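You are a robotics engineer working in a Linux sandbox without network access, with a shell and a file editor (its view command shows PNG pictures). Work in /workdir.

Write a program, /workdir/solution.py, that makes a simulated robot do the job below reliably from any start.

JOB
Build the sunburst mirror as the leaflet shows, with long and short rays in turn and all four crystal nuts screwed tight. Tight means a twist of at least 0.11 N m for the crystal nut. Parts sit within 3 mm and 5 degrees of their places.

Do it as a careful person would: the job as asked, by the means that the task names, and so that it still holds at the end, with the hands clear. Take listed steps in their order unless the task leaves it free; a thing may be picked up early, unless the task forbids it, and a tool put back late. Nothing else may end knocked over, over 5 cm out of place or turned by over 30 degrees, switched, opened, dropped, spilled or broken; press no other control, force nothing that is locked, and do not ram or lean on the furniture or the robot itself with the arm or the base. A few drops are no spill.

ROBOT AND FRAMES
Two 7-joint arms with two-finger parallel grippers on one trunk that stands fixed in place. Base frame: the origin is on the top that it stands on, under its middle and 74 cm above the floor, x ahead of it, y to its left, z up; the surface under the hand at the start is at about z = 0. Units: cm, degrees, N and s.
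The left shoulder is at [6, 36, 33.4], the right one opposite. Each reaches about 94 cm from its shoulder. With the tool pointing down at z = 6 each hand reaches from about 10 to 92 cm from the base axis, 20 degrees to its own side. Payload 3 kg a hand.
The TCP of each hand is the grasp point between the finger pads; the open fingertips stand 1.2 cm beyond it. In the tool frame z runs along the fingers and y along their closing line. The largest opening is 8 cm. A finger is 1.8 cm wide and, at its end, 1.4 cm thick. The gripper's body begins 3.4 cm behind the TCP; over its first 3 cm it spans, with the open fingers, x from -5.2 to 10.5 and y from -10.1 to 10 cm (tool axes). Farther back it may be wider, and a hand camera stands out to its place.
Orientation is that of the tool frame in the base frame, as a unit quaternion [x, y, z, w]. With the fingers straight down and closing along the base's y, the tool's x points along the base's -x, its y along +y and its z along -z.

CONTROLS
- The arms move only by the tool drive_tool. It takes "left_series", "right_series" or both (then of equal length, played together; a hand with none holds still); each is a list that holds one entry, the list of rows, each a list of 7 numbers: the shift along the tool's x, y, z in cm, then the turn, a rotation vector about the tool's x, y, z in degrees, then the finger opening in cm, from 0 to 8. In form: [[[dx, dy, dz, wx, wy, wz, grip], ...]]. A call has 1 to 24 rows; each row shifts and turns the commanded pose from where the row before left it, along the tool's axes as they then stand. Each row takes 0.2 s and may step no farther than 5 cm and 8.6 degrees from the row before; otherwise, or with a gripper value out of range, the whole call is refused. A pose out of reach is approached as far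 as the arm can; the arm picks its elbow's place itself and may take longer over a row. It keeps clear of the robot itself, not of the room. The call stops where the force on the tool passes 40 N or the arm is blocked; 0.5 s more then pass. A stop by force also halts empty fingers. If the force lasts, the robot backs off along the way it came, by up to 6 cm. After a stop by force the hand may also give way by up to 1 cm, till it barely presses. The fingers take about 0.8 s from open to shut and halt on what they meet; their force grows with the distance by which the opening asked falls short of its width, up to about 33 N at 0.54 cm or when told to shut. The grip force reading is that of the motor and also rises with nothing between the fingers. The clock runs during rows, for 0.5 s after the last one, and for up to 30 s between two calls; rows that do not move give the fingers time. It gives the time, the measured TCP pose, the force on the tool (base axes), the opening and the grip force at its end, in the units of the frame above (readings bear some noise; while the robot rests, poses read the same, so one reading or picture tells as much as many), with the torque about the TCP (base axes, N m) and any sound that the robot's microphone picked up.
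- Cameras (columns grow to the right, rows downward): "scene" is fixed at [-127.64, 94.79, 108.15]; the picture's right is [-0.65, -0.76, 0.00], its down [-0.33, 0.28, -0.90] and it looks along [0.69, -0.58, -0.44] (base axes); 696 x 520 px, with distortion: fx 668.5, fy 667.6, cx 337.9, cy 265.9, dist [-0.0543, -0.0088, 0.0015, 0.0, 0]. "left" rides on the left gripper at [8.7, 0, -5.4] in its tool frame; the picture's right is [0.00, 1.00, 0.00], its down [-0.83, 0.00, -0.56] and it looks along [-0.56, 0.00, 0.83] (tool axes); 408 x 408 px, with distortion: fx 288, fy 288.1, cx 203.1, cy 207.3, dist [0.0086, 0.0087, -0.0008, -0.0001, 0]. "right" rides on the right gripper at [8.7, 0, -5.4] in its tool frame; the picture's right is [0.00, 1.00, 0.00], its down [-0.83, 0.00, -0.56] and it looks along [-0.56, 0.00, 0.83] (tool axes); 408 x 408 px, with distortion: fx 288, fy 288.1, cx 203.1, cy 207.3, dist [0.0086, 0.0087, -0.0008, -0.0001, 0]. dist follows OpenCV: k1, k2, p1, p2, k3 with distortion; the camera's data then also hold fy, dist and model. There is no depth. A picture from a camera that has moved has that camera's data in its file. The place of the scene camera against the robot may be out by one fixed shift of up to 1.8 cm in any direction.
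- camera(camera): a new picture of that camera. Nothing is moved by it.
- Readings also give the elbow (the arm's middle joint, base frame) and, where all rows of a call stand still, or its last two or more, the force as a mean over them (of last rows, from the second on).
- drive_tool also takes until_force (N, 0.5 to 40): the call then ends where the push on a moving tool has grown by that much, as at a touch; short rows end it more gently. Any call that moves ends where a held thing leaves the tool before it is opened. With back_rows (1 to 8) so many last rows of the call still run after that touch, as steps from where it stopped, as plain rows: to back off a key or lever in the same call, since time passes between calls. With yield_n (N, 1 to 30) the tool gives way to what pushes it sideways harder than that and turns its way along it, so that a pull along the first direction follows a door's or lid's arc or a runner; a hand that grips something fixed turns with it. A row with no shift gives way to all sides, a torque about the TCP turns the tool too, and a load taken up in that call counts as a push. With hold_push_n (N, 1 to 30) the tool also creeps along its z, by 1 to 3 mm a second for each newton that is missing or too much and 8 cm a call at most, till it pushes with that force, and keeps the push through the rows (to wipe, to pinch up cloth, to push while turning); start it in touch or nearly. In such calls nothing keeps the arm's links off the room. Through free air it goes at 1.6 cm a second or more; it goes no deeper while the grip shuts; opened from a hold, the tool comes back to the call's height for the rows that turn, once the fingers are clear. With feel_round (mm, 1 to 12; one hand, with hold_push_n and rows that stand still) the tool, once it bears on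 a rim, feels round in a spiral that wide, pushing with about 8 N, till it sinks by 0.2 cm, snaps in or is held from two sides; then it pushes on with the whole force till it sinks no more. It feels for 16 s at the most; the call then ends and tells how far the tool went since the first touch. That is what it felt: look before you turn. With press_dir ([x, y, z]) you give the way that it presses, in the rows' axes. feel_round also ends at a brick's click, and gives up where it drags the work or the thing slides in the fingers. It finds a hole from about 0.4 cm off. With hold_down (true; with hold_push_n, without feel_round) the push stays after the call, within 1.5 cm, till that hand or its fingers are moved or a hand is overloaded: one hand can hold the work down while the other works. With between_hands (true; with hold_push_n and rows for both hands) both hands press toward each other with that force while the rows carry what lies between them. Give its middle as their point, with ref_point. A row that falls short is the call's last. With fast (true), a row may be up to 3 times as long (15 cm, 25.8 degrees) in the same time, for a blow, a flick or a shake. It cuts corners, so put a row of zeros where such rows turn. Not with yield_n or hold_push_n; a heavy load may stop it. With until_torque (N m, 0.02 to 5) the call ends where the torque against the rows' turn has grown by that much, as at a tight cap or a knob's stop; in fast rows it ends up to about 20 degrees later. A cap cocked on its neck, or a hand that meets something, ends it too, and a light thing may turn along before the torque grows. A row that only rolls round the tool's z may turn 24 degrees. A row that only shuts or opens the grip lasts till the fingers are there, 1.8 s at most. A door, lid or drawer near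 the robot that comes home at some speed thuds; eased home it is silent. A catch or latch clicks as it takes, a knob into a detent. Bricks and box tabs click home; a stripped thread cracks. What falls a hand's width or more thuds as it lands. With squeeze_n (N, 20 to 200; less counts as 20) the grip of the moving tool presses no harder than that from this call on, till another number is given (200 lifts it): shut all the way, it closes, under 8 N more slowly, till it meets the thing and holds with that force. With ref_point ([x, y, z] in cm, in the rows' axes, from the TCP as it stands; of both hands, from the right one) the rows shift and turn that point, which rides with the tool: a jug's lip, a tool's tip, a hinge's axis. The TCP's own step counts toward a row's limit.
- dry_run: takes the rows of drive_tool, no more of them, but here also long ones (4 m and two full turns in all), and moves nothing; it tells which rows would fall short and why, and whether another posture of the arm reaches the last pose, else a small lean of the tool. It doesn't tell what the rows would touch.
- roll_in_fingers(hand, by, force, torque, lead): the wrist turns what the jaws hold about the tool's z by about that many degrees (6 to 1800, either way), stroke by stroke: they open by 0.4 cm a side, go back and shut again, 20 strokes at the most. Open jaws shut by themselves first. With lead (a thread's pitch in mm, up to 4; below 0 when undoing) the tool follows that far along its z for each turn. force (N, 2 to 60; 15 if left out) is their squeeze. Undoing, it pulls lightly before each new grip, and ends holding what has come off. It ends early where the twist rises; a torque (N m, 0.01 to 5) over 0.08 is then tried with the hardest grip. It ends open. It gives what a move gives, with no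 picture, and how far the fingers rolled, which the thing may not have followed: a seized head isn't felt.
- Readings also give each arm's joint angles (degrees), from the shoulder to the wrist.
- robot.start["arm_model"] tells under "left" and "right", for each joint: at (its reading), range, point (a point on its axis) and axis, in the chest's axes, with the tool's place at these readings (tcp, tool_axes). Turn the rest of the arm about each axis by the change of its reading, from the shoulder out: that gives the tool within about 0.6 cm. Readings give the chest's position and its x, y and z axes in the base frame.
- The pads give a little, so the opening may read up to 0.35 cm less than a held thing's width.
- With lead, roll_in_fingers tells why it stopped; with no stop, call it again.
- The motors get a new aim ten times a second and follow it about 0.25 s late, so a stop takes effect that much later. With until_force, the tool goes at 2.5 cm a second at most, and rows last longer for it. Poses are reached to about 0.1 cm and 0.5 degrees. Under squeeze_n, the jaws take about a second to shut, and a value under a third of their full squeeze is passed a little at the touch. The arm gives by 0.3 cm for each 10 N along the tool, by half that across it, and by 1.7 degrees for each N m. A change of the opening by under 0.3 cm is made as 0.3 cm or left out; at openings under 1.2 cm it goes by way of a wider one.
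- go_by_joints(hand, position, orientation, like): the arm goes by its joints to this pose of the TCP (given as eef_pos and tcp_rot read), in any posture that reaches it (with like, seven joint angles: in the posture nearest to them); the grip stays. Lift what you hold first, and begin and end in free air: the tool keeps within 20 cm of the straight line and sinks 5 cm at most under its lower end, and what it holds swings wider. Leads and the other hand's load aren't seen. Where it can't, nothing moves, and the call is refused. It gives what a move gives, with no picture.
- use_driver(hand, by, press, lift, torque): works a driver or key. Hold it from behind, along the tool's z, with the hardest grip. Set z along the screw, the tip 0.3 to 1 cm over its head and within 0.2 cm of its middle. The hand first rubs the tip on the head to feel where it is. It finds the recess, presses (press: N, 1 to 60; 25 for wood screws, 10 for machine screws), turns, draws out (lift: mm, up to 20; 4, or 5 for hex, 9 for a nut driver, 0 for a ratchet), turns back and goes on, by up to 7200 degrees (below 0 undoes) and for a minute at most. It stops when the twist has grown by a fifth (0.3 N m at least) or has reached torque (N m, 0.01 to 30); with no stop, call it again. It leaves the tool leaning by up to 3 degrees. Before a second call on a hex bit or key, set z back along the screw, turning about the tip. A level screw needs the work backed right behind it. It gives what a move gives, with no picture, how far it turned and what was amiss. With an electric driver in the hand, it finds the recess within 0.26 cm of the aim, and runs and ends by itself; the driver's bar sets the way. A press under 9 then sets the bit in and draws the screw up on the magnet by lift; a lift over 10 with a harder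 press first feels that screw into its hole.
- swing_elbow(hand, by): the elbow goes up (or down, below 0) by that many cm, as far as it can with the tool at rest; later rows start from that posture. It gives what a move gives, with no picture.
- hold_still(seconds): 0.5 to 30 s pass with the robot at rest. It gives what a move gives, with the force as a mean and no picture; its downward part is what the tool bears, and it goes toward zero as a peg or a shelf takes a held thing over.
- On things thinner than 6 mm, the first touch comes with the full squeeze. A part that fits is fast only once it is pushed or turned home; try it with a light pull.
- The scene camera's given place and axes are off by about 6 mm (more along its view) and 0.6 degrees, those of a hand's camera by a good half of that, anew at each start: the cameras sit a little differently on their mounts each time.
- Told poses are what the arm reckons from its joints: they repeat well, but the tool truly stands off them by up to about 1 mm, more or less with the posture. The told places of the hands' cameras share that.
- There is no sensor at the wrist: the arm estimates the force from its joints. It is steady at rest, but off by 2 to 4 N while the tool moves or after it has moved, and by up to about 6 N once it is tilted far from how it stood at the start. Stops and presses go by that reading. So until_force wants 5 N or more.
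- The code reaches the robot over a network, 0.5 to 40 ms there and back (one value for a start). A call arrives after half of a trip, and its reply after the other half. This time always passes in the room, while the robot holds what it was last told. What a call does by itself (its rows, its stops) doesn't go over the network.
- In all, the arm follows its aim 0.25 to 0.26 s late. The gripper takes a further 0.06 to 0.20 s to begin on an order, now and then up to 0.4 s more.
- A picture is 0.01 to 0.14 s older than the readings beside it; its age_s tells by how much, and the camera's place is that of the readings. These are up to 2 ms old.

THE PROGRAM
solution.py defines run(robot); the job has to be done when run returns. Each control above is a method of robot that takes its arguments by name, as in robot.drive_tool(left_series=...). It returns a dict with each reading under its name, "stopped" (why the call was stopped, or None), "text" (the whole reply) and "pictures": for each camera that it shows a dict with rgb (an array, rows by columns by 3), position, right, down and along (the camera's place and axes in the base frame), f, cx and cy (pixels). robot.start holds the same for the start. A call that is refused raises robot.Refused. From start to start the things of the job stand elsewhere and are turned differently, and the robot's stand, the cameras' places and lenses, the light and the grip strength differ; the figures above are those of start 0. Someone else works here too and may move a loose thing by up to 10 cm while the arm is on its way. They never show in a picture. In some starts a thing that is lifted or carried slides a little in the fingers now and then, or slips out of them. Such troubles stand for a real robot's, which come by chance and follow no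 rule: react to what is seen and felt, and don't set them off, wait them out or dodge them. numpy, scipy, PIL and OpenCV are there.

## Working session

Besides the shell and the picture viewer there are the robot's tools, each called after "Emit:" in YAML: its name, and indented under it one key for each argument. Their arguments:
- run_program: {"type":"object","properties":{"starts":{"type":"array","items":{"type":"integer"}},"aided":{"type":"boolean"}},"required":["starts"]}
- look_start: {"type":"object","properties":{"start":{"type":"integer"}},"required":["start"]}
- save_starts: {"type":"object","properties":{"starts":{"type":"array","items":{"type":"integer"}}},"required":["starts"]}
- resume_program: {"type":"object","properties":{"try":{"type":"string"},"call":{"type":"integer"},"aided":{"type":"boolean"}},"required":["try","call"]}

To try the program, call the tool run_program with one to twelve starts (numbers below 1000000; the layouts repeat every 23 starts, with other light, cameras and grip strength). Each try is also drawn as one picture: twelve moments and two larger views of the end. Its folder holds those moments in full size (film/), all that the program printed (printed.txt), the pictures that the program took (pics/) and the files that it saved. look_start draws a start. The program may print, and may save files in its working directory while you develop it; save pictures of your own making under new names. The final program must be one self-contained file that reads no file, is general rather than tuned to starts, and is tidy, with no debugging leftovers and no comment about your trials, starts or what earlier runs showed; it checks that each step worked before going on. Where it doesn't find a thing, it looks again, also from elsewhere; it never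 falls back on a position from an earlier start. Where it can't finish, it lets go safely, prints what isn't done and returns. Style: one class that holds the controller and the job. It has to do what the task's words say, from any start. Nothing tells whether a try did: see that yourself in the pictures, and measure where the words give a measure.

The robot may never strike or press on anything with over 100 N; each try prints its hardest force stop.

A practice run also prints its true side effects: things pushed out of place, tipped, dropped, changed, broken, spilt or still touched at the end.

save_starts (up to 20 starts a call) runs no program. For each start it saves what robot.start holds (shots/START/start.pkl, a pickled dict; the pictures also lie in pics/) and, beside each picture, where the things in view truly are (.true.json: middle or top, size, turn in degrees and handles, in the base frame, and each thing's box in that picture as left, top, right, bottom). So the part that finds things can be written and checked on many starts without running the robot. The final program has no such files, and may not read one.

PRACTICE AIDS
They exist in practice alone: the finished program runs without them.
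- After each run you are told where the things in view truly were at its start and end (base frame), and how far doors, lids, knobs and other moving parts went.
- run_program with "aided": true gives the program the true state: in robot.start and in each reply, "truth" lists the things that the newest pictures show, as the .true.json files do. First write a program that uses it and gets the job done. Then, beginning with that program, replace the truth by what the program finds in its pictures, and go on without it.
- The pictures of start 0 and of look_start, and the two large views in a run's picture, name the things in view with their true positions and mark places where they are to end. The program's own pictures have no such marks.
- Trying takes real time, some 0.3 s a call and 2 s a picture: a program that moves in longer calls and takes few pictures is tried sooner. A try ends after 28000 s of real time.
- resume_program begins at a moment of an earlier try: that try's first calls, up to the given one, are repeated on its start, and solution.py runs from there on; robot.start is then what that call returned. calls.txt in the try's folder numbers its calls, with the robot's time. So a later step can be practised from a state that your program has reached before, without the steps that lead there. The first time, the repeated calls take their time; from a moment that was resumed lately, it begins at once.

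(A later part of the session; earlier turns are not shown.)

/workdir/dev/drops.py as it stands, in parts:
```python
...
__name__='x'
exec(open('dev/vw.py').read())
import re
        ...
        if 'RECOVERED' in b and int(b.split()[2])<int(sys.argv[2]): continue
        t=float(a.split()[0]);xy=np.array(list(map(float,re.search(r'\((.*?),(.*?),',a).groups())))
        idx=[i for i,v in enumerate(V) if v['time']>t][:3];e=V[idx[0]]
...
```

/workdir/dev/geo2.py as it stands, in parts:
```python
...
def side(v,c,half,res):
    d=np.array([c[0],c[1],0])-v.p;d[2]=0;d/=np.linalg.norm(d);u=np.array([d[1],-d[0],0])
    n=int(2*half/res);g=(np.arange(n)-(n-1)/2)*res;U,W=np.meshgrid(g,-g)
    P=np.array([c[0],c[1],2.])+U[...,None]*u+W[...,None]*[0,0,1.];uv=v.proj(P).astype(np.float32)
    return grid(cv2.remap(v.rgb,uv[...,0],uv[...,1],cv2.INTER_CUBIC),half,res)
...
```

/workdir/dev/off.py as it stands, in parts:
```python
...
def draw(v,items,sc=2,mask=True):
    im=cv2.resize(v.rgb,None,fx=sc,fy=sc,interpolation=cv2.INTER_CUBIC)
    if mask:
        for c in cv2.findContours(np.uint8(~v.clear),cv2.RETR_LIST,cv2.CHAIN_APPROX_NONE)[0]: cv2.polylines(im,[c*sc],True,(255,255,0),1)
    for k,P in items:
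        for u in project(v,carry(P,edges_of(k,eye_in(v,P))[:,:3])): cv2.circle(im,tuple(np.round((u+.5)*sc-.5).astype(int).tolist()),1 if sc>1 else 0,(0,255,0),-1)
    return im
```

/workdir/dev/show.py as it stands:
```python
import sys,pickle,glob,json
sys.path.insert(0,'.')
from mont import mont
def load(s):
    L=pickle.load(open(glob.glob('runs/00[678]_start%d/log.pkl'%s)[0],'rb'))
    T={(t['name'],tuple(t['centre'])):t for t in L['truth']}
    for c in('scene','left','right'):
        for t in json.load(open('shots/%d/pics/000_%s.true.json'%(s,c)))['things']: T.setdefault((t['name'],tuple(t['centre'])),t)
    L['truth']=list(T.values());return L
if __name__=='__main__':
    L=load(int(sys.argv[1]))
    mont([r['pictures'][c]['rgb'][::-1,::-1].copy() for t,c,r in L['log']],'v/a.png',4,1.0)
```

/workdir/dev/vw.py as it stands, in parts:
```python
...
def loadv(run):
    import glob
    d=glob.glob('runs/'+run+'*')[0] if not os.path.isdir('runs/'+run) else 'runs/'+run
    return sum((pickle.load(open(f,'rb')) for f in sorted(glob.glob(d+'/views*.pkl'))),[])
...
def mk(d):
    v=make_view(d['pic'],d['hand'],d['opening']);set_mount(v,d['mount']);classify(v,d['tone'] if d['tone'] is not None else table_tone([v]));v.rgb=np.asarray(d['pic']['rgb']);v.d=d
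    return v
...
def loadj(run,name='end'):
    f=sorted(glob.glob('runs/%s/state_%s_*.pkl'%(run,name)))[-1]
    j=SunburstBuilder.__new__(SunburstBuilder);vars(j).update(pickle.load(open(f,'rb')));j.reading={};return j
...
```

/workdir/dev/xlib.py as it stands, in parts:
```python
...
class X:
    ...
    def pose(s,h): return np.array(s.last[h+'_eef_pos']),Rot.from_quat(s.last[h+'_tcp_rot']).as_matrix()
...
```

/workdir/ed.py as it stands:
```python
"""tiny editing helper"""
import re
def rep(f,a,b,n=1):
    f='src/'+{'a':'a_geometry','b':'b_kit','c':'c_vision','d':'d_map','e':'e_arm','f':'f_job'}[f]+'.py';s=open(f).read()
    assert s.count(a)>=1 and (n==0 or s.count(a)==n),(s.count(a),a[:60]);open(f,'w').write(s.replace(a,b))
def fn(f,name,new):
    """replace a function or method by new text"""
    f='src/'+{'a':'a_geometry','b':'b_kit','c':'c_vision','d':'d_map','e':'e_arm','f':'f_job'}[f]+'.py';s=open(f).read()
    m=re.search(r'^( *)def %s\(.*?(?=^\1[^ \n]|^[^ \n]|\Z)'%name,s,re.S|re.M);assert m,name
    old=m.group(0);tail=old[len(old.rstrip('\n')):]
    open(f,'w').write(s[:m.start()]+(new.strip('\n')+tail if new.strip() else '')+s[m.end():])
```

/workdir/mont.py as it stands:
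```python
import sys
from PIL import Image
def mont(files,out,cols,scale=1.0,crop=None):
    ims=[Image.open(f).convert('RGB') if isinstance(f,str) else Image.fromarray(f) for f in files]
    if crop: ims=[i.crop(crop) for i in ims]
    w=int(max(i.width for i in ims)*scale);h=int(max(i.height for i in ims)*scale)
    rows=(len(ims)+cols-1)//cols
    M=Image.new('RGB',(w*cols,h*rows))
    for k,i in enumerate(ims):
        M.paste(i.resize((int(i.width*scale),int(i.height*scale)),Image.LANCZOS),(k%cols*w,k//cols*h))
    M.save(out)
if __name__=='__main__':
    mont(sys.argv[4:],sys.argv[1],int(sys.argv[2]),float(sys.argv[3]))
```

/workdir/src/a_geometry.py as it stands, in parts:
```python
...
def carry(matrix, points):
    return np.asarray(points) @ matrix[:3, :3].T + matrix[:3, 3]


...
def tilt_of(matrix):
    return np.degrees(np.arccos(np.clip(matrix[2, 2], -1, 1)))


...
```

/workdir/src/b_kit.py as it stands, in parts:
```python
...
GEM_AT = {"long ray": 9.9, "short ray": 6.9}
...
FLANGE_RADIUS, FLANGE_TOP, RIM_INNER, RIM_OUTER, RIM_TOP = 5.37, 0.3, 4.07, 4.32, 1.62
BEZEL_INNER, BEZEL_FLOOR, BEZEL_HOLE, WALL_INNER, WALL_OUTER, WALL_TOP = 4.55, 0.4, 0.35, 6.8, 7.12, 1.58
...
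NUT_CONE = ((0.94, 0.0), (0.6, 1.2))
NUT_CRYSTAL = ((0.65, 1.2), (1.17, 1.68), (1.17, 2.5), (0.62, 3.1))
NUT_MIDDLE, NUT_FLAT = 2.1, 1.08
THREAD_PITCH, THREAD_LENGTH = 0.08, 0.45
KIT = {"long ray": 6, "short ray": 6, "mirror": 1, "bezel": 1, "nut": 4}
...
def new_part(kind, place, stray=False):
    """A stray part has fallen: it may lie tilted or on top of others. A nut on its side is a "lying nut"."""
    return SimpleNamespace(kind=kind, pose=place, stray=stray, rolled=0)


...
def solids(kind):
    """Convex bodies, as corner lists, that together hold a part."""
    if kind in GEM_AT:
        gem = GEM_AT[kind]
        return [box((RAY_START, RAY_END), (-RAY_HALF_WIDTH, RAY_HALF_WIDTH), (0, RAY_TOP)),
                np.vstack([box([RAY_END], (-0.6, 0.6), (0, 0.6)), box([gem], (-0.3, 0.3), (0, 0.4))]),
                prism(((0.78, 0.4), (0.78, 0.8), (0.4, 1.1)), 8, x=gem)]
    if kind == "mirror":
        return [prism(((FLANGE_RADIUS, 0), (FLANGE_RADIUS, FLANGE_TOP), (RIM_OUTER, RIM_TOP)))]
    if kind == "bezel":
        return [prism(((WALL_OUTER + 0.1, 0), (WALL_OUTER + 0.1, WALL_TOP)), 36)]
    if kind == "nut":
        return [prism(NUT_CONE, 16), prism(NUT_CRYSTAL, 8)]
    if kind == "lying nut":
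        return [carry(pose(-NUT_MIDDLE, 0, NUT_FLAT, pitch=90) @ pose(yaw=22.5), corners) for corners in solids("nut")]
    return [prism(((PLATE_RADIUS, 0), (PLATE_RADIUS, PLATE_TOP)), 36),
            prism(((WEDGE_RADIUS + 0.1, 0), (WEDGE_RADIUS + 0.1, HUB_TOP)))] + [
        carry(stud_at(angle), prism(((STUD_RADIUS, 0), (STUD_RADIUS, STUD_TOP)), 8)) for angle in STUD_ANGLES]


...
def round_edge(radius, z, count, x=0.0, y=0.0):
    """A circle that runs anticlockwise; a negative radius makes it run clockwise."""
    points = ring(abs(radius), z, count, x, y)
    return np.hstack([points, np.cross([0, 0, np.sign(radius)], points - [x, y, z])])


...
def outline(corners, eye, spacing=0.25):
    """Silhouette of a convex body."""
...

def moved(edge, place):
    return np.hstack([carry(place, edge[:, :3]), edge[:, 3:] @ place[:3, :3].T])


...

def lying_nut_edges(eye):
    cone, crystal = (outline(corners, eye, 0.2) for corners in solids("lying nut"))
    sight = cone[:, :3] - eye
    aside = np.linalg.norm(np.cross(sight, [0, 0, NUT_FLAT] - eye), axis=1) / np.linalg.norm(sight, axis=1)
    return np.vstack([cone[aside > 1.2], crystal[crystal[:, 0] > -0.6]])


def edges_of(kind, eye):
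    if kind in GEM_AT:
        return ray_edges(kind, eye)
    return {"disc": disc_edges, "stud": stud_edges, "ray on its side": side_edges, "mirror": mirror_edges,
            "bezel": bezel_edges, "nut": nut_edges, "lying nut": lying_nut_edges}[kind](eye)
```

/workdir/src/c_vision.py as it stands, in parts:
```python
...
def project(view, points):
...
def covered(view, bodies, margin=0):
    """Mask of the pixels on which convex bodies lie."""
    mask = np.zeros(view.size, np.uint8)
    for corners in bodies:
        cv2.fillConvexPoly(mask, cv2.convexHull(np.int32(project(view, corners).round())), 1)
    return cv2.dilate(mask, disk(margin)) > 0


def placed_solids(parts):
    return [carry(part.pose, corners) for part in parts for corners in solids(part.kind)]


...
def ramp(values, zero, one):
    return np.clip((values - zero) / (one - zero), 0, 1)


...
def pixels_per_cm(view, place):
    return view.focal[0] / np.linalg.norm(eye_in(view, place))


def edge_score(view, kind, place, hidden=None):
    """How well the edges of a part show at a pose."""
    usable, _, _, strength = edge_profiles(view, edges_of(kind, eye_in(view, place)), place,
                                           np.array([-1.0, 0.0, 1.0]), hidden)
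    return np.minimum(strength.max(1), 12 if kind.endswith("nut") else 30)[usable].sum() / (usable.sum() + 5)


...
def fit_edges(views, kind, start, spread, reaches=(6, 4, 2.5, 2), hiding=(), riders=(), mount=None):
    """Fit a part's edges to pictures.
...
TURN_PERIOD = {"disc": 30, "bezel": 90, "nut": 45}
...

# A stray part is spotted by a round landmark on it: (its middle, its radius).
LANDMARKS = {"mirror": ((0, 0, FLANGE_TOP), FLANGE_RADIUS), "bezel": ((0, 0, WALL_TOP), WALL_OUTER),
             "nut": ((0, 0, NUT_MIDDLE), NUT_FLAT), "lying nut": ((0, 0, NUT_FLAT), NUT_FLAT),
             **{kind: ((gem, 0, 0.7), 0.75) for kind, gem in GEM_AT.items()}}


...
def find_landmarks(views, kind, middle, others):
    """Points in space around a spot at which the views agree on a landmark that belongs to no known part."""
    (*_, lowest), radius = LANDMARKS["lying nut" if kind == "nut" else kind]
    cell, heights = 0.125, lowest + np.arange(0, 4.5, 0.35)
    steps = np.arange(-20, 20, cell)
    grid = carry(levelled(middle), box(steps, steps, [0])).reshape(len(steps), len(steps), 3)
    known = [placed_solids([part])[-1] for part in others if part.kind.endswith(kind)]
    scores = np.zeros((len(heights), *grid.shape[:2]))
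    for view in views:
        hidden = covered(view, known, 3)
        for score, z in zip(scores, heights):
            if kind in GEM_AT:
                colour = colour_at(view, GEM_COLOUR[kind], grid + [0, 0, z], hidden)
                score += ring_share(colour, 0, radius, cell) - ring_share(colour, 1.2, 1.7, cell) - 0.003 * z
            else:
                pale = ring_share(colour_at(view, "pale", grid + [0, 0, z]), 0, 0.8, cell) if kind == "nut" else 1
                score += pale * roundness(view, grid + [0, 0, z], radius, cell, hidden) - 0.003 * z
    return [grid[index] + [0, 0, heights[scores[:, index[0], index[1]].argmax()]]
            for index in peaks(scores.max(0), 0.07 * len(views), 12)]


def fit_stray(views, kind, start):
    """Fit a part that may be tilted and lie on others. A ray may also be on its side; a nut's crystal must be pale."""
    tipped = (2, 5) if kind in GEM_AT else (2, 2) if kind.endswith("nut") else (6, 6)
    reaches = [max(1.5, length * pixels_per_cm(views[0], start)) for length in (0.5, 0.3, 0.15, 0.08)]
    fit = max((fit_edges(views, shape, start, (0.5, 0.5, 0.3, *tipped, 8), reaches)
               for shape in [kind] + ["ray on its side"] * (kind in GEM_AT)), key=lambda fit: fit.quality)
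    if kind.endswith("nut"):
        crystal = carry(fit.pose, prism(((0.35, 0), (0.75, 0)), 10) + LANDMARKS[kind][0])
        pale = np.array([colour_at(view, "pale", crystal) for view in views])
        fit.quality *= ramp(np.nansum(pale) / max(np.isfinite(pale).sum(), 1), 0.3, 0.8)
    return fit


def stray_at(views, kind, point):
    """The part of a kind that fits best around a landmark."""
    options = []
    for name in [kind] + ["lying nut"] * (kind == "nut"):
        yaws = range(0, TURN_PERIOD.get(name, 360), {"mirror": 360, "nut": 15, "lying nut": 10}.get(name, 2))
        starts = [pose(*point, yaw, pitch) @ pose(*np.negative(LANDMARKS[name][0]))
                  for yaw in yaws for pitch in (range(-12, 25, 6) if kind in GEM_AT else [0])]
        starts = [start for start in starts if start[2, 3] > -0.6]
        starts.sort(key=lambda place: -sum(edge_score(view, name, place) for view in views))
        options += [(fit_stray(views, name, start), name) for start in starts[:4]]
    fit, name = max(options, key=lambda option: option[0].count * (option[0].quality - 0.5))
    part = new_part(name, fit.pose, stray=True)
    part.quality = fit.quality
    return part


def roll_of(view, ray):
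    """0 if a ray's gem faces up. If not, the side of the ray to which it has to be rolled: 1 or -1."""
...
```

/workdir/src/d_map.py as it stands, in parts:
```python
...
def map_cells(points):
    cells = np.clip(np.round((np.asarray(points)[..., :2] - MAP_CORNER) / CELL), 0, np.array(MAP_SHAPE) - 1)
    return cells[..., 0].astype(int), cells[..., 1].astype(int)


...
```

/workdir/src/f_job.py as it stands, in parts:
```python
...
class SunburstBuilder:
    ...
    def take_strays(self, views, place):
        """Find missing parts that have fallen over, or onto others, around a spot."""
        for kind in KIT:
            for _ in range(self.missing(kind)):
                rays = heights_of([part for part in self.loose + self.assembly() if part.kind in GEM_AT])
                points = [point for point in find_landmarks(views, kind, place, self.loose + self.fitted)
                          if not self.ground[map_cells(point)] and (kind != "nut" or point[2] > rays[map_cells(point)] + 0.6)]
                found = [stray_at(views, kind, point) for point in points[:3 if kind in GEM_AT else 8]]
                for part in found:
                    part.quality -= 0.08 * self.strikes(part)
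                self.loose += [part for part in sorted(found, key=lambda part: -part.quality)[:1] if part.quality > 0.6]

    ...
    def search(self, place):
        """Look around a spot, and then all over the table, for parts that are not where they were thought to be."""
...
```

```bash
cd /workdir && cat > /tmp/e.py <<'E'
import sys;sys.path.insert(0,'.')
from ed import *
rep('b','''def moved(edge, place):''','''def beside(edge, silhouette, eye):
    """That share of an edge which shows beside a silhouette."""
    sides = (edge[:, :3] - eye) @ np.cross(silhouette[:, :3] - eye, silhouette[:, 3:]).T
    return edge[(sides.min(1) < 0) & (sides.max(1) > 0)]


def moved(edge, place):''')
fn('b','lying_nut_edges','''
def lying_nut_edges(eye):
    eye = carry(np.linalg.inv(LAID_DOWN), eye)
    cone, crystal = (outline(corners, eye, 0.2) for corners in solids("nut"))
    if eye[2] > 0:
        edges = [beside(cone, crystal, eye), crystal[crystal[:, 2] > 1.5]]
    else:
        edges = [cone[(cone[:, 2] > 0) & (cone[:, 2] < 1.1)], beside(crystal, cone, eye),
                 round_edge(*NUT_CONE[0], 24), round_edge(NUT_HOLE, 0, 8)]
    return moved(np.vstack(edges), LAID_DOWN)
''')
rep('b','''carry(pose(-NUT_MIDDLE, 0, NUT_FLAT, pitch=90) @ pose(yaw=22.5), corners)''','carry(LAID_DOWN, corners)')
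rep('b','''NUT_MIDDLE, NUT_FLAT = 2.1, 1.08
''','''NUT_MIDDLE, NUT_FLAT, NUT_HOLE = 2.1, 1.08, 0.3
LAID_DOWN = pose(-NUT_MIDDLE, 0, NUT_FLAT, pitch=90) @ pose(yaw=22.5)    # a nut in the frame of a lying nut
''')
E
python /tmp/e.py; cat dev/off.py | head -50; grep -c take_strays runs/027*/dev.log
```

```text
"""offline helpers"""
import sys,pickle,glob,time
sys.path.insert(0,'dev');sys.path.insert(0,'.')
from show import load
from mont import mont
for f in sorted(glob.glob('src/[a-y]_*.py')): exec(compile(open(f).read(),f,'exec'),globals())
np.set_printoptions(precision=2,suppress=True,linewidth=160)
def hand_of(reply,h):
    T=pose(*reply[h+'_eef_pos']);T[:3,:3]=Rotation.from_quat(reply[h+'_tcp_rot']).as_matrix();return T@HAND_TO_TOOL
def survey_views(s):
    L=load(s);d=pickle.load(open(f'shots/{s}/start.pkl','rb'));out=[]
    for t,c,r in L['log']:
        v0=make_view(d['pictures'][c],np.eye(4),8);M=np.linalg.solve(v0.told,hand_of(d,c))
        v=make_view(r['pictures'][c],np.eye(4),8);v.hand=v.told@M;set_mount(v,np.eye(4));v.tag=t;v.cam=c;v.rgb=r['pictures'][c]['rgb'];out.append(v)
    return L,out
NAMES={'long gold ray':'long ray','short silver ray':'short ray','gold-rimmed mirror':'mirror','copper bezel':'bezel','crystal nut':'nut','backing disc':'disc'}
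def true_parts(T):
    out=[]
    for t in T:
        if t['name'] in NAMES:
            k=NAMES[t['name']];P=pose(*t['centre'][:2],0,t['yaw'])
            if k in GEM_AT: P=P@pose(x=-(GEM_AT[k]+.78+RAY_START)/2)
            out.append(SimpleNamespace(kind=k,pose=P))
    return out
def draw(v,items,sc=2,mask=True):
    im=cv2.resize(v.rgb,None,fx=sc,fy=sc,interpolation=cv2.INTER_CUBIC)
    if mask:
        for c in cv2.findContours(np.uint8(~v.clear),cv2.RETR_LIST,cv2.CHAIN_APPROX_NONE)[0]: cv2.polylines(im,[c*sc],True,(255,255,0),1)
    for k,P in items:
        for u in project(v,carry(P,edges_of(k,eye_in(v,P))[:,:3])): cv2.circle(im,tuple(np.round((u+.5)*sc-.5).astype(int).tolist()),1 if sc>1 else 0,(0,255,0),-1)
    return im
runs/027_start106/dev.log:34
runs/027_start108/dev.log:32
runs/027_start111/dev.log:20
runs/027_start114/dev.log:22
runs/027_start116/dev.log:23
runs/027_start121/dev.log:26
runs/027_start122/dev.log:26
runs/027_start124/dev.log:30
runs/027_start126/dev.log:15
runs/027_start128/dev.log:22
runs/027_start131/dev.log:20
runs/027_start135/dev.log:16
```

```bash
cd /workdir && cat > /tmp/e.py <<'E'
import sys;sys.path.insert(0,'.')
from ed import *
fn('c','stray_at','''
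def stray_at(views, kind, point):
    """The part of a kind that fits best around a landmark."""
    options = []
    for name in [kind] + ["lying nut"] * (kind == "nut"):
        middle, _, step, pitches = LANDMARKS[name]
        starts = [pose(*point, yaw, pitch) @ pose(*np.negative(middle))
                  for yaw in range(0, TURN_PERIOD.get(name, 360), step) for pitch in pitches]
        body = solids(name)[0]
        starts = [start for start in starts if carry(start, body)[:, 2].min() > -0.8]
        starts.sort(key=lambda place: -sum(edge_score(view, name, place) for view in views))
        options += [(fit_stray(views, name, start), name) for start in starts[:4]]
    fit, name = max(options, key=lambda option: option[0].count * (option[0].quality - 0.5))
    part = new_part(name, fit.pose, stray=True)
    part.quality = fit.quality
    return part
''')
rep('c','''# A stray part is spotted by a round landmark on it: (its middle, its radius).
LANDMARKS = {"mirror": ((0, 0, FLANGE_TOP), FLANGE_RADIUS), "bezel": ((0, 0, WALL_TOP), WALL_OUTER),
             "nut": ((0, 0, NUT_MIDDLE), NUT_FLAT), "lying nut": ((0, 0, NUT_FLAT), NUT_FLAT),
             **{kind: ((gem, 0, 0.7), 0.75) for kind, gem in GEM_AT.items()}}
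''','''# A stray part is spotted by a round landmark on it, and then turned about that:
# (the landmark's middle, its radius, the step of the yaw, the pitches to try).
LANDMARKS = {"mirror": ((0, 0, FLANGE_TOP), FLANGE_RADIUS, 360, [0]),
             "bezel": ((0, 0, WALL_TOP), WALL_OUTER, 2, [0]),
             "nut": ((0, 0, NUT_MIDDLE), NUT_FLAT, 15, [0]),
             "lying nut": ((0, 0, NUT_FLAT), NUT_FLAT, 15, range(-40, 81, 20)),
             **{kind: ((gem, 0, 0.7), 0.75, 2, range(-12, 25, 6)) for kind, gem in GEM_AT.items()}}
''')
rep('c','(*_, lowest), radius = LANDMARKS','(*_, lowest), radius, *_ = LANDMARKS')
rep('c','''tipped = (2, 5) if kind in GEM_AT else (2, 2) if kind.endswith("nut") else (6, 6)''','''tipped = (2, 5) if kind in GEM_AT else {"nut": (2, 2), "lying nut": (2, 8)}.get(kind, (6, 6))''')
E
python /tmp/e.py
cat > dev/nutset.py <<'E'
"""nutset.py PART : run the stray nut finder on the first search after each forced drop of run 027"""
__name__='x'
exec(open('dev/vw.py').read())
import re
part=int(sys.argv[1]);out=[]
for d in sorted(glob.glob('runs/027*'))[part::2]:
    r=d[5:];V=loadv(r);L=[re.sub(' +',' ',l.strip()) for l in open(d+'/dev.log')];j=loadj(r,'last');armed=False
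    for l in L:
        if 'DROP' in l or 'draw_out lying' in l: armed=True
        if 'take_strays [' in l and armed:
            armed=False;idx=list(map(int,re.findall(r'v(\d+)',l)));vs=[mk(V[i]) for i in idx];e=V[idx[-1]]
            for p in e['fitted']: p.pose=e['disc']@p.seat
            mid=pose(*map(float,re.search(r'\((.*?),(.*?),',l).groups()))
            pts=find_landmarks(vs,'nut',mid,e['fitted']+e['loose'])
            out.append(dict(run=r,idx=idx,pts=pts[:8],ground=[j.ground[map_cells(p)] for p in pts[:8]],views=[V[i] for i in idx],next=V[idx[-1]+1] if idx[-1]+1<len(V) else None))
pickle.dump(out,open('/tmp/nutset%d.pkl'%part,'wb'))
E
export OMP_NUM_THREADS=1 OPENBLAS_NUM_THREADS=1; time (python dev/nutset.py 0 & python dev/nutset.py 1; wait); ls -la /tmp/nutset*
```

```text
-rw-r--r-- 1 agent agent 164590743 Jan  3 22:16 /tmp/nutset0.pkl
-rw-r--r-- 1 agent agent 123260867 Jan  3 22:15 /tmp/nutset1.pkl
real	1m46.035s
user	3m3.516s
sys	0m2.009s
```

```bash
cd /workdir && cat > dev/nuteval.py <<'E'
__name__='x'
exec(open('dev/vw.py').read())
part=int(sys.argv[1]);S=pickle.load(open('/tmp/nutset%d.pkl'%part,'rb'));out=[]
def colours(views,kind,place):
    cone,crystal=(carry(place,c) for c in solids(kind));pale=[];warm=[];light=[];w2=[]
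    for v in views:
        a,b=covered(v,[cone]),covered(v,[crystal])
        pale.append(v.maps['pale'][b&~a&v.clear]);warm.append(v.maps['warm'][a&~b&v.clear]);w2.append(v.maps['warm'][a&v.clear])
    f=lambda x:(np.concatenate(x).mean() if len(np.concatenate(x)) else np.nan)
    return f(pale),f(warm),f(w2)
def fit_stray(views, kind, start):
    tipped = {"nut": (2, 2), "lying nut": (2, 8)}.get(kind, (6, 6))
    reaches = [max(1.5, length * pixels_per_cm(views[0], start)) for length in (0.5, 0.3, 0.15, 0.08)]
    return fit_edges(views, kind, start, (0.5, 0.5, 0.3, *tipped, 8), reaches)
for c in S:
    vs=[mk(d) for d in c['views']];t=time.time();res=[]
    for p,g in list(zip(c['pts'],c['ground']))[:5]:
        q=stray_at(vs,'nut',p);res.append((q.quality,q.kind,q.pose,g,colours(vs,q.kind,q.pose)))
    out.append(dict(run=c['run'],idx=c['idx'],res=res,t=time.time()-t))
pickle.dump(out,open('/tmp/nutres%d.pkl'%part,'wb'))
E
export OMP_NUM_THREADS=1 OPENBLAS_NUM_THREADS=1; time (python dev/nuteval.py 0 & python dev/nuteval.py 1; wait)
```

```text
real	3m37.885s
user	6m17.265s
sys	0m0.476s
```

```bash
cd /workdir && cat > dev/nutshow.py <<'E'
__name__='x'
exec(open('dev/vw.py').read())
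ims=[];n=0
for part in (0,1):
    S=pickle.load(open('/tmp/nutset%d.pkl'%part,'rb'));R=pickle.load(open('/tmp/nutres%d.pkl'%part,'rb'))
    for c,r in zip(S,R):
        res=sorted([x for x in r['res']],key=lambda x:-x[0]);n+=1
        if not res: print(n,c['run'],'none');continue
        q,k,T,g,col=res[0];v=mk(c['views'][0]);im=draw(v,[(k,T)],4,False)
        u=(project(v,carry(T,LANDMARKS[k][0]))*4).astype(int)
        im=cv2.copyMakeBorder(im,200,200,200,200,0);u=np.clip(u,-60,1690)+200;im=im[u[1]-130:u[1]+130,u[0]-130:u[0]+130].copy()
        pitch=Rotation.from_matrix(T[:3,:3]).as_euler('ZYX',degrees=True)[1]
        cv2.putText(im,'%d %s%.0f q%.2f'%(n,k[0],pitch,q),(2,22),0,.8,(255,0,0),2)
        cv2.putText(im,'%.1f %.1f 2nd%.2f'%(col[0],col[1],res[1][0] if len(res)>1 else 0),(2,252),0,.8,(255,255,0),2);ims.append(im)
print(len(ims),np.mean([r['t'] for r in R]))
mont(ims[:64],'v/a.png',8,.72);mont(ims[64:],'v/b.png',8,.72)
E
export OMP_NUM_THREADS=1; python dev/nutshow.py
```

```text
144 2.563985220847591
```

View /workdir/v/a.png

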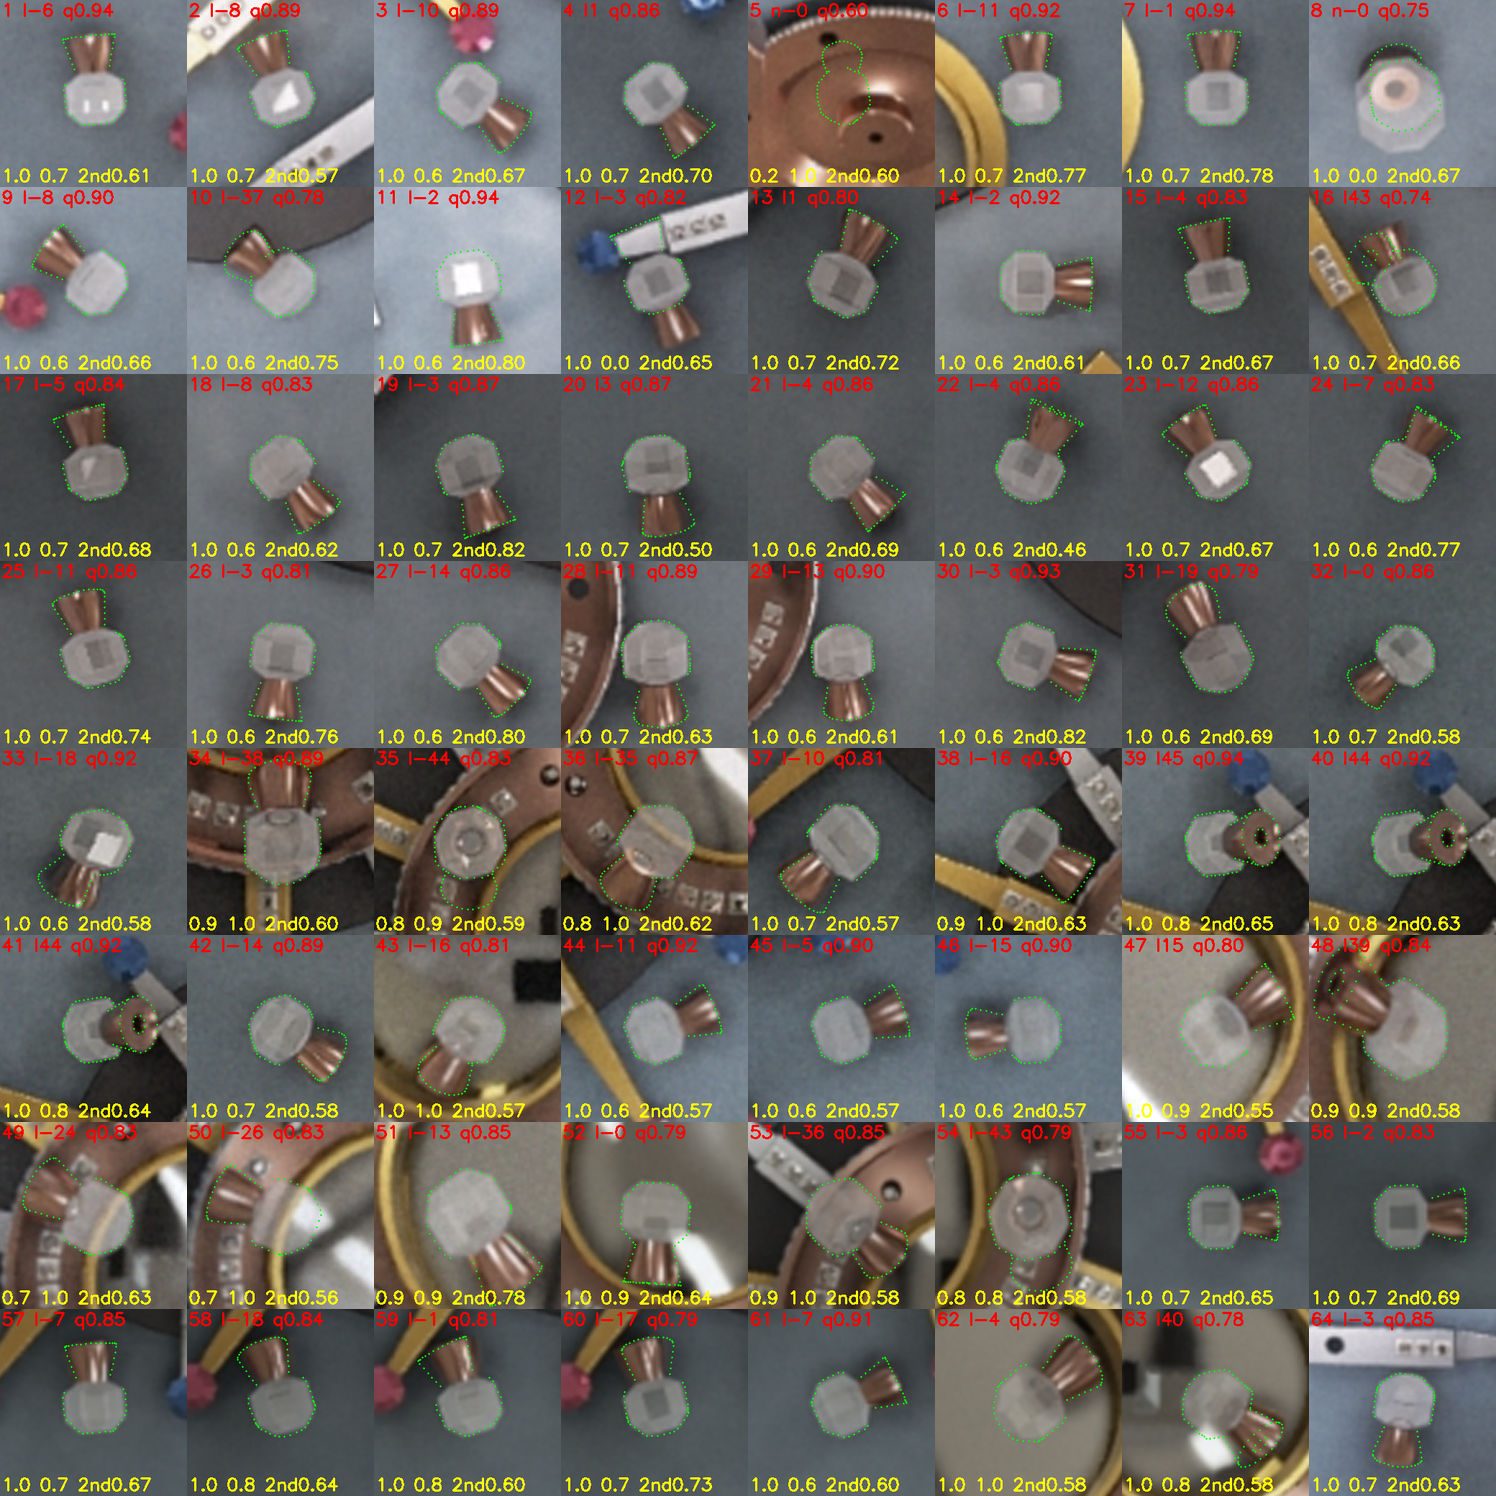

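View /workdir/v/b.png

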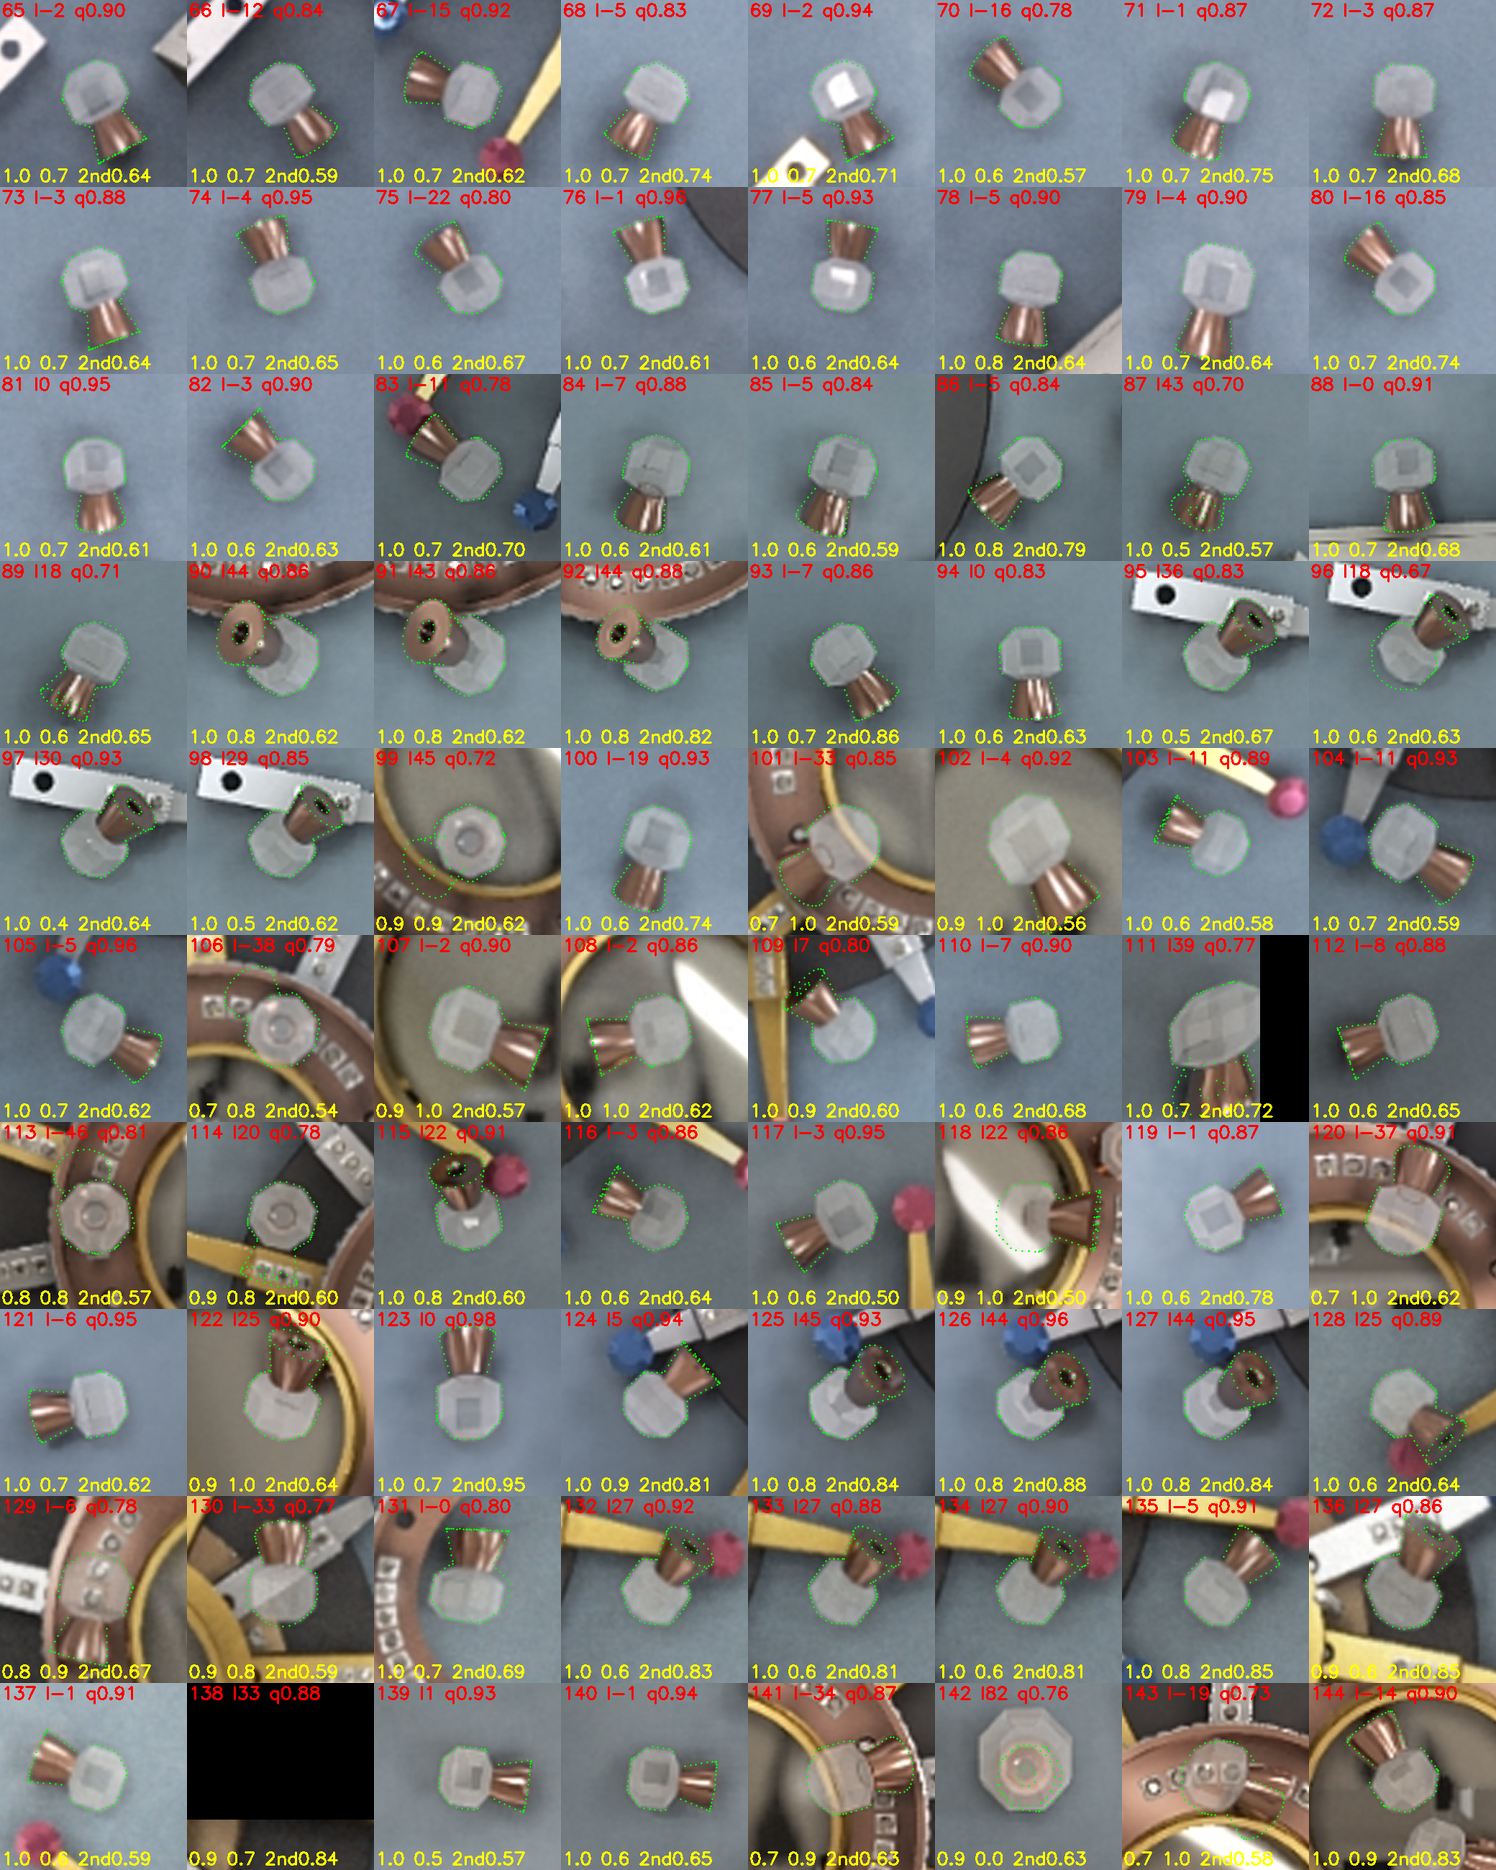

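```bash
cd /workdir && cat > /tmp/e.py <<'E'
import sys;sys.path.insert(0,'.')
from ed import *
fn('c','fit_stray','''
def nut_colours(views, part):
    """1 if a nut's crystal is pale and its cone is of copper, where they show; 0 if not at all."""
    pale, warm = [], []
    for view in views:
        cone, crystal = (covered(view, [corners]) & view.clear for corners in placed_solids([part]))
        pale += list(view.maps["pale"][crystal & ~cone])
        warm += list(view.maps["warm"][cone & ~crystal])
    return ramp(sum(pale) / (len(pale) + 1), 0.25, 0.55) * ramp((sum(warm) + 80) / (len(warm) + 80), 0.1, 0.35)


def fit_stray(views, kind, start):
    """Fit a part that may be tilted and lie on others. A ray may also be on its side."""
    tipped = (2, 5) if kind in GEM_AT else {"nut": (2, 2), "lying nut": (2, 8)}.get(kind, (6, 6))
    reaches = [max(1.5, length * pixels_per_cm(views[0], start)) for length in (0.5, 0.3, 0.15, 0.08)]
    fit = max((fit_edges(views, shape, start, (0.5, 0.5, 0.3, *tipped, 8), reaches)
               for shape in [kind] + ["ray on its side"] * (kind in GEM_AT)), key=lambda fit: fit.quality)
    if kind.endswith("nut"):
        fit.quality *= nut_colours(views, new_part(kind, fit.pose))
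    return fit
''')
fn('c','stray_at','''
def stray_at(views, kind, point):
    """The part of a kind that fits best around a landmark. Of near equals, the least tilted is taken."""
    options = []
    for name in [kind] + ["lying nut"] * (kind == "nut"):
        middle, _, step, pitches = LANDMARKS[name]
        for pitch in pitches:
            starts = [pose(*point, yaw, pitch) @ pose(*np.negative(middle))
                      for yaw in range(0, TURN_PERIOD.get(name, 360), step)]
            if carry(starts[0], solids(name)[0])[:, 2].min() > -0.8:
                starts.sort(key=lambda place: -sum(edge_score(view, name, place) for view in views))
                options += [(fit_stray(views, name, start), name) for start in starts[:1 if pitch else 3]]
    fit, name = max(options, key=lambda option: option[0].count * (option[0].quality - 0.6 - tilt_of(option[0].pose) / 1000))
    part = new_part(name, fit.pose, stray=True)
    part.quality = fit.quality
    part.options = options
    return part
''')
E
python /tmp/e.py
cat > dev/nuteval.py <<'E'
__name__='x'
exec(open('dev/vw.py').read())
part=int(sys.argv[1]);S=pickle.load(open('/tmp/nutset%d.pkl'%part,'rb'));out=[]
for c in S:
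    vs=[mk(d) for d in c['views']];t=time.time();res=[]
    for p,g in list(zip(c['pts'],c['ground']))[:4]:
        q=stray_at(vs,'nut',p);res.append((q.quality,q.kind,q.pose,g,(nut_colours(vs,q),g),getattr(q,'options',None)))
    out.append(dict(run=c['run'],idx=c['idx'],res=res,t=time.time()-t))
pickle.dump(out,open('/tmp/nutres%d.pkl'%part,'wb'))
E
export OMP_NUM_THREADS=1 OPENBLAS_NUM_THREADS=1; time (python dev/nuteval.py 0 & python dev/nuteval.py 1; wait)
cat > /tmp/t.py <<'E'
__name__='x'
exec(open('dev/vw.py').read())
R=sum((pickle.load(open('/tmp/nutres%d.pkl'%p,'rb')) for p in (0,1)),[])
pit=lambda T:Rotation.from_matrix(T[:3,:3]).as_euler('ZYX',degrees=True)[1]
for n in (5,8,10,12,16,35,48,54,63,87,89,96,99,106,111,113,114,129,130,142,143):
    r=max(R[n-1]['res'],key=lambda x:x[0])
    o=sorted(r[5],key=lambda o:-o[0].quality)
    best={}
    for f,k in o: best.setdefault((k[0],round(pit(f.pose)/20)),f)
    print(n,'->',r[1][0],'%.0f'%pit(r[2]),'|',' '.join('%s%.0f:%.2f/%d'%(k[0],pit(f.pose),f.quality,f.count) for k,f in list(best.items())[:5]))
E
python /tmp/t.py
```

```text
5 -> l 66 | l66:0.54/145 l79:0.53/147 l46:0.36/147 l1:0.22/158 l22:0.18/164
8 -> n -0 | n-0:0.75/56 l-39:0.67/58 l60:0.67/73 l-22:0.61/67 l75:0.59/61
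10 -> l 7 | l7:0.92/217 l12:0.85/219 l-40:0.78/190 l-18:0.78/178 n-1:0.76/136
12 -> l -2 | l-2:0.83/168 l-19:0.81/176 l83:0.42/203 l60:0.17/216 l41:0.05/242
16 -> l -15 | l-15:0.84/166 l-3:0.80/189 l43:0.74/240 l23:0.70/240 l63:0.64/220
35 -> n 0 | n0:0.92/137 l-42:0.83/202 l-21:0.79/179 l2:0.79/194 l44:0.73/237
48 -> l 39 | l39:0.84/240 l-2:0.81/178 l27:0.81/220 l-20:0.79/187 l-42:0.76/189
54 -> n -0 | n-0:0.84/148 l-2:0.77/166 l-38:0.77/202 l25:0.73/241 l-19:0.70/179
63 -> l -5 | l-5:0.86/140 l-32:0.82/157 l20:0.80/184 l-22:0.79/154 l40:0.78/189
87 -> l 0 | l0:0.77/184 l-18:0.71/174 l43:0.70/241 l22:0.64/246 l60:0.57/224
89 -> l -4 | l-4:0.76/187 l-19:0.71/178 l18:0.71/243 l57:0.66/231 l42:0.61/248
96 -> l 18 | l18:0.67/241 l5:0.61/217 l-23:0.60/176 l64:0.57/221 l81:0.55/199
99 -> n 1 | n1:0.87/136 l-43:0.74/190 l-2:0.74/194 l87:0.69/217 l43:0.69/242
106 -> n 0 | n0:0.89/137 l-42:0.76/188 l-0:0.73/187 l-22:0.72/179 l58:0.70/229
111 -> l -5 | l-5:0.94/36 l56:0.78/49 l39:0.77/61 l-20:0.76/37 l20:0.69/48
113 -> n 0 | n0:0.87/137 l-46:0.81/203 l1:0.80/164 l-20:0.78/176 l41:0.69/247
114 -> n 0 | n0:0.92/137 l-37:0.83/197 l3:0.83/183 l-20:0.82/180 l20:0.78/240
129 -> l -6 | l-6:0.80/187 l-16:0.80/168 l18:0.71/246 l-44:0.70/194 n-0:0.69/146
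130 -> l -16 | l-16:0.83/172 l-4:0.82/162 l-48:0.73/184 l43:0.69/248 l15:0.68/240
142 -> l 67 | l67:0.74/137 l79:0.67/126 l4:0.20/137 l38:0.14/163 l-16:0.14/113
143 -> l -3 | l-3:0.78/206 l-19:0.73/184 l63:0.69/208 n-0:0.68/141 l-41:0.67/193
real	3m58.995s
user	6m56.041s
sys	0m0.552s
```

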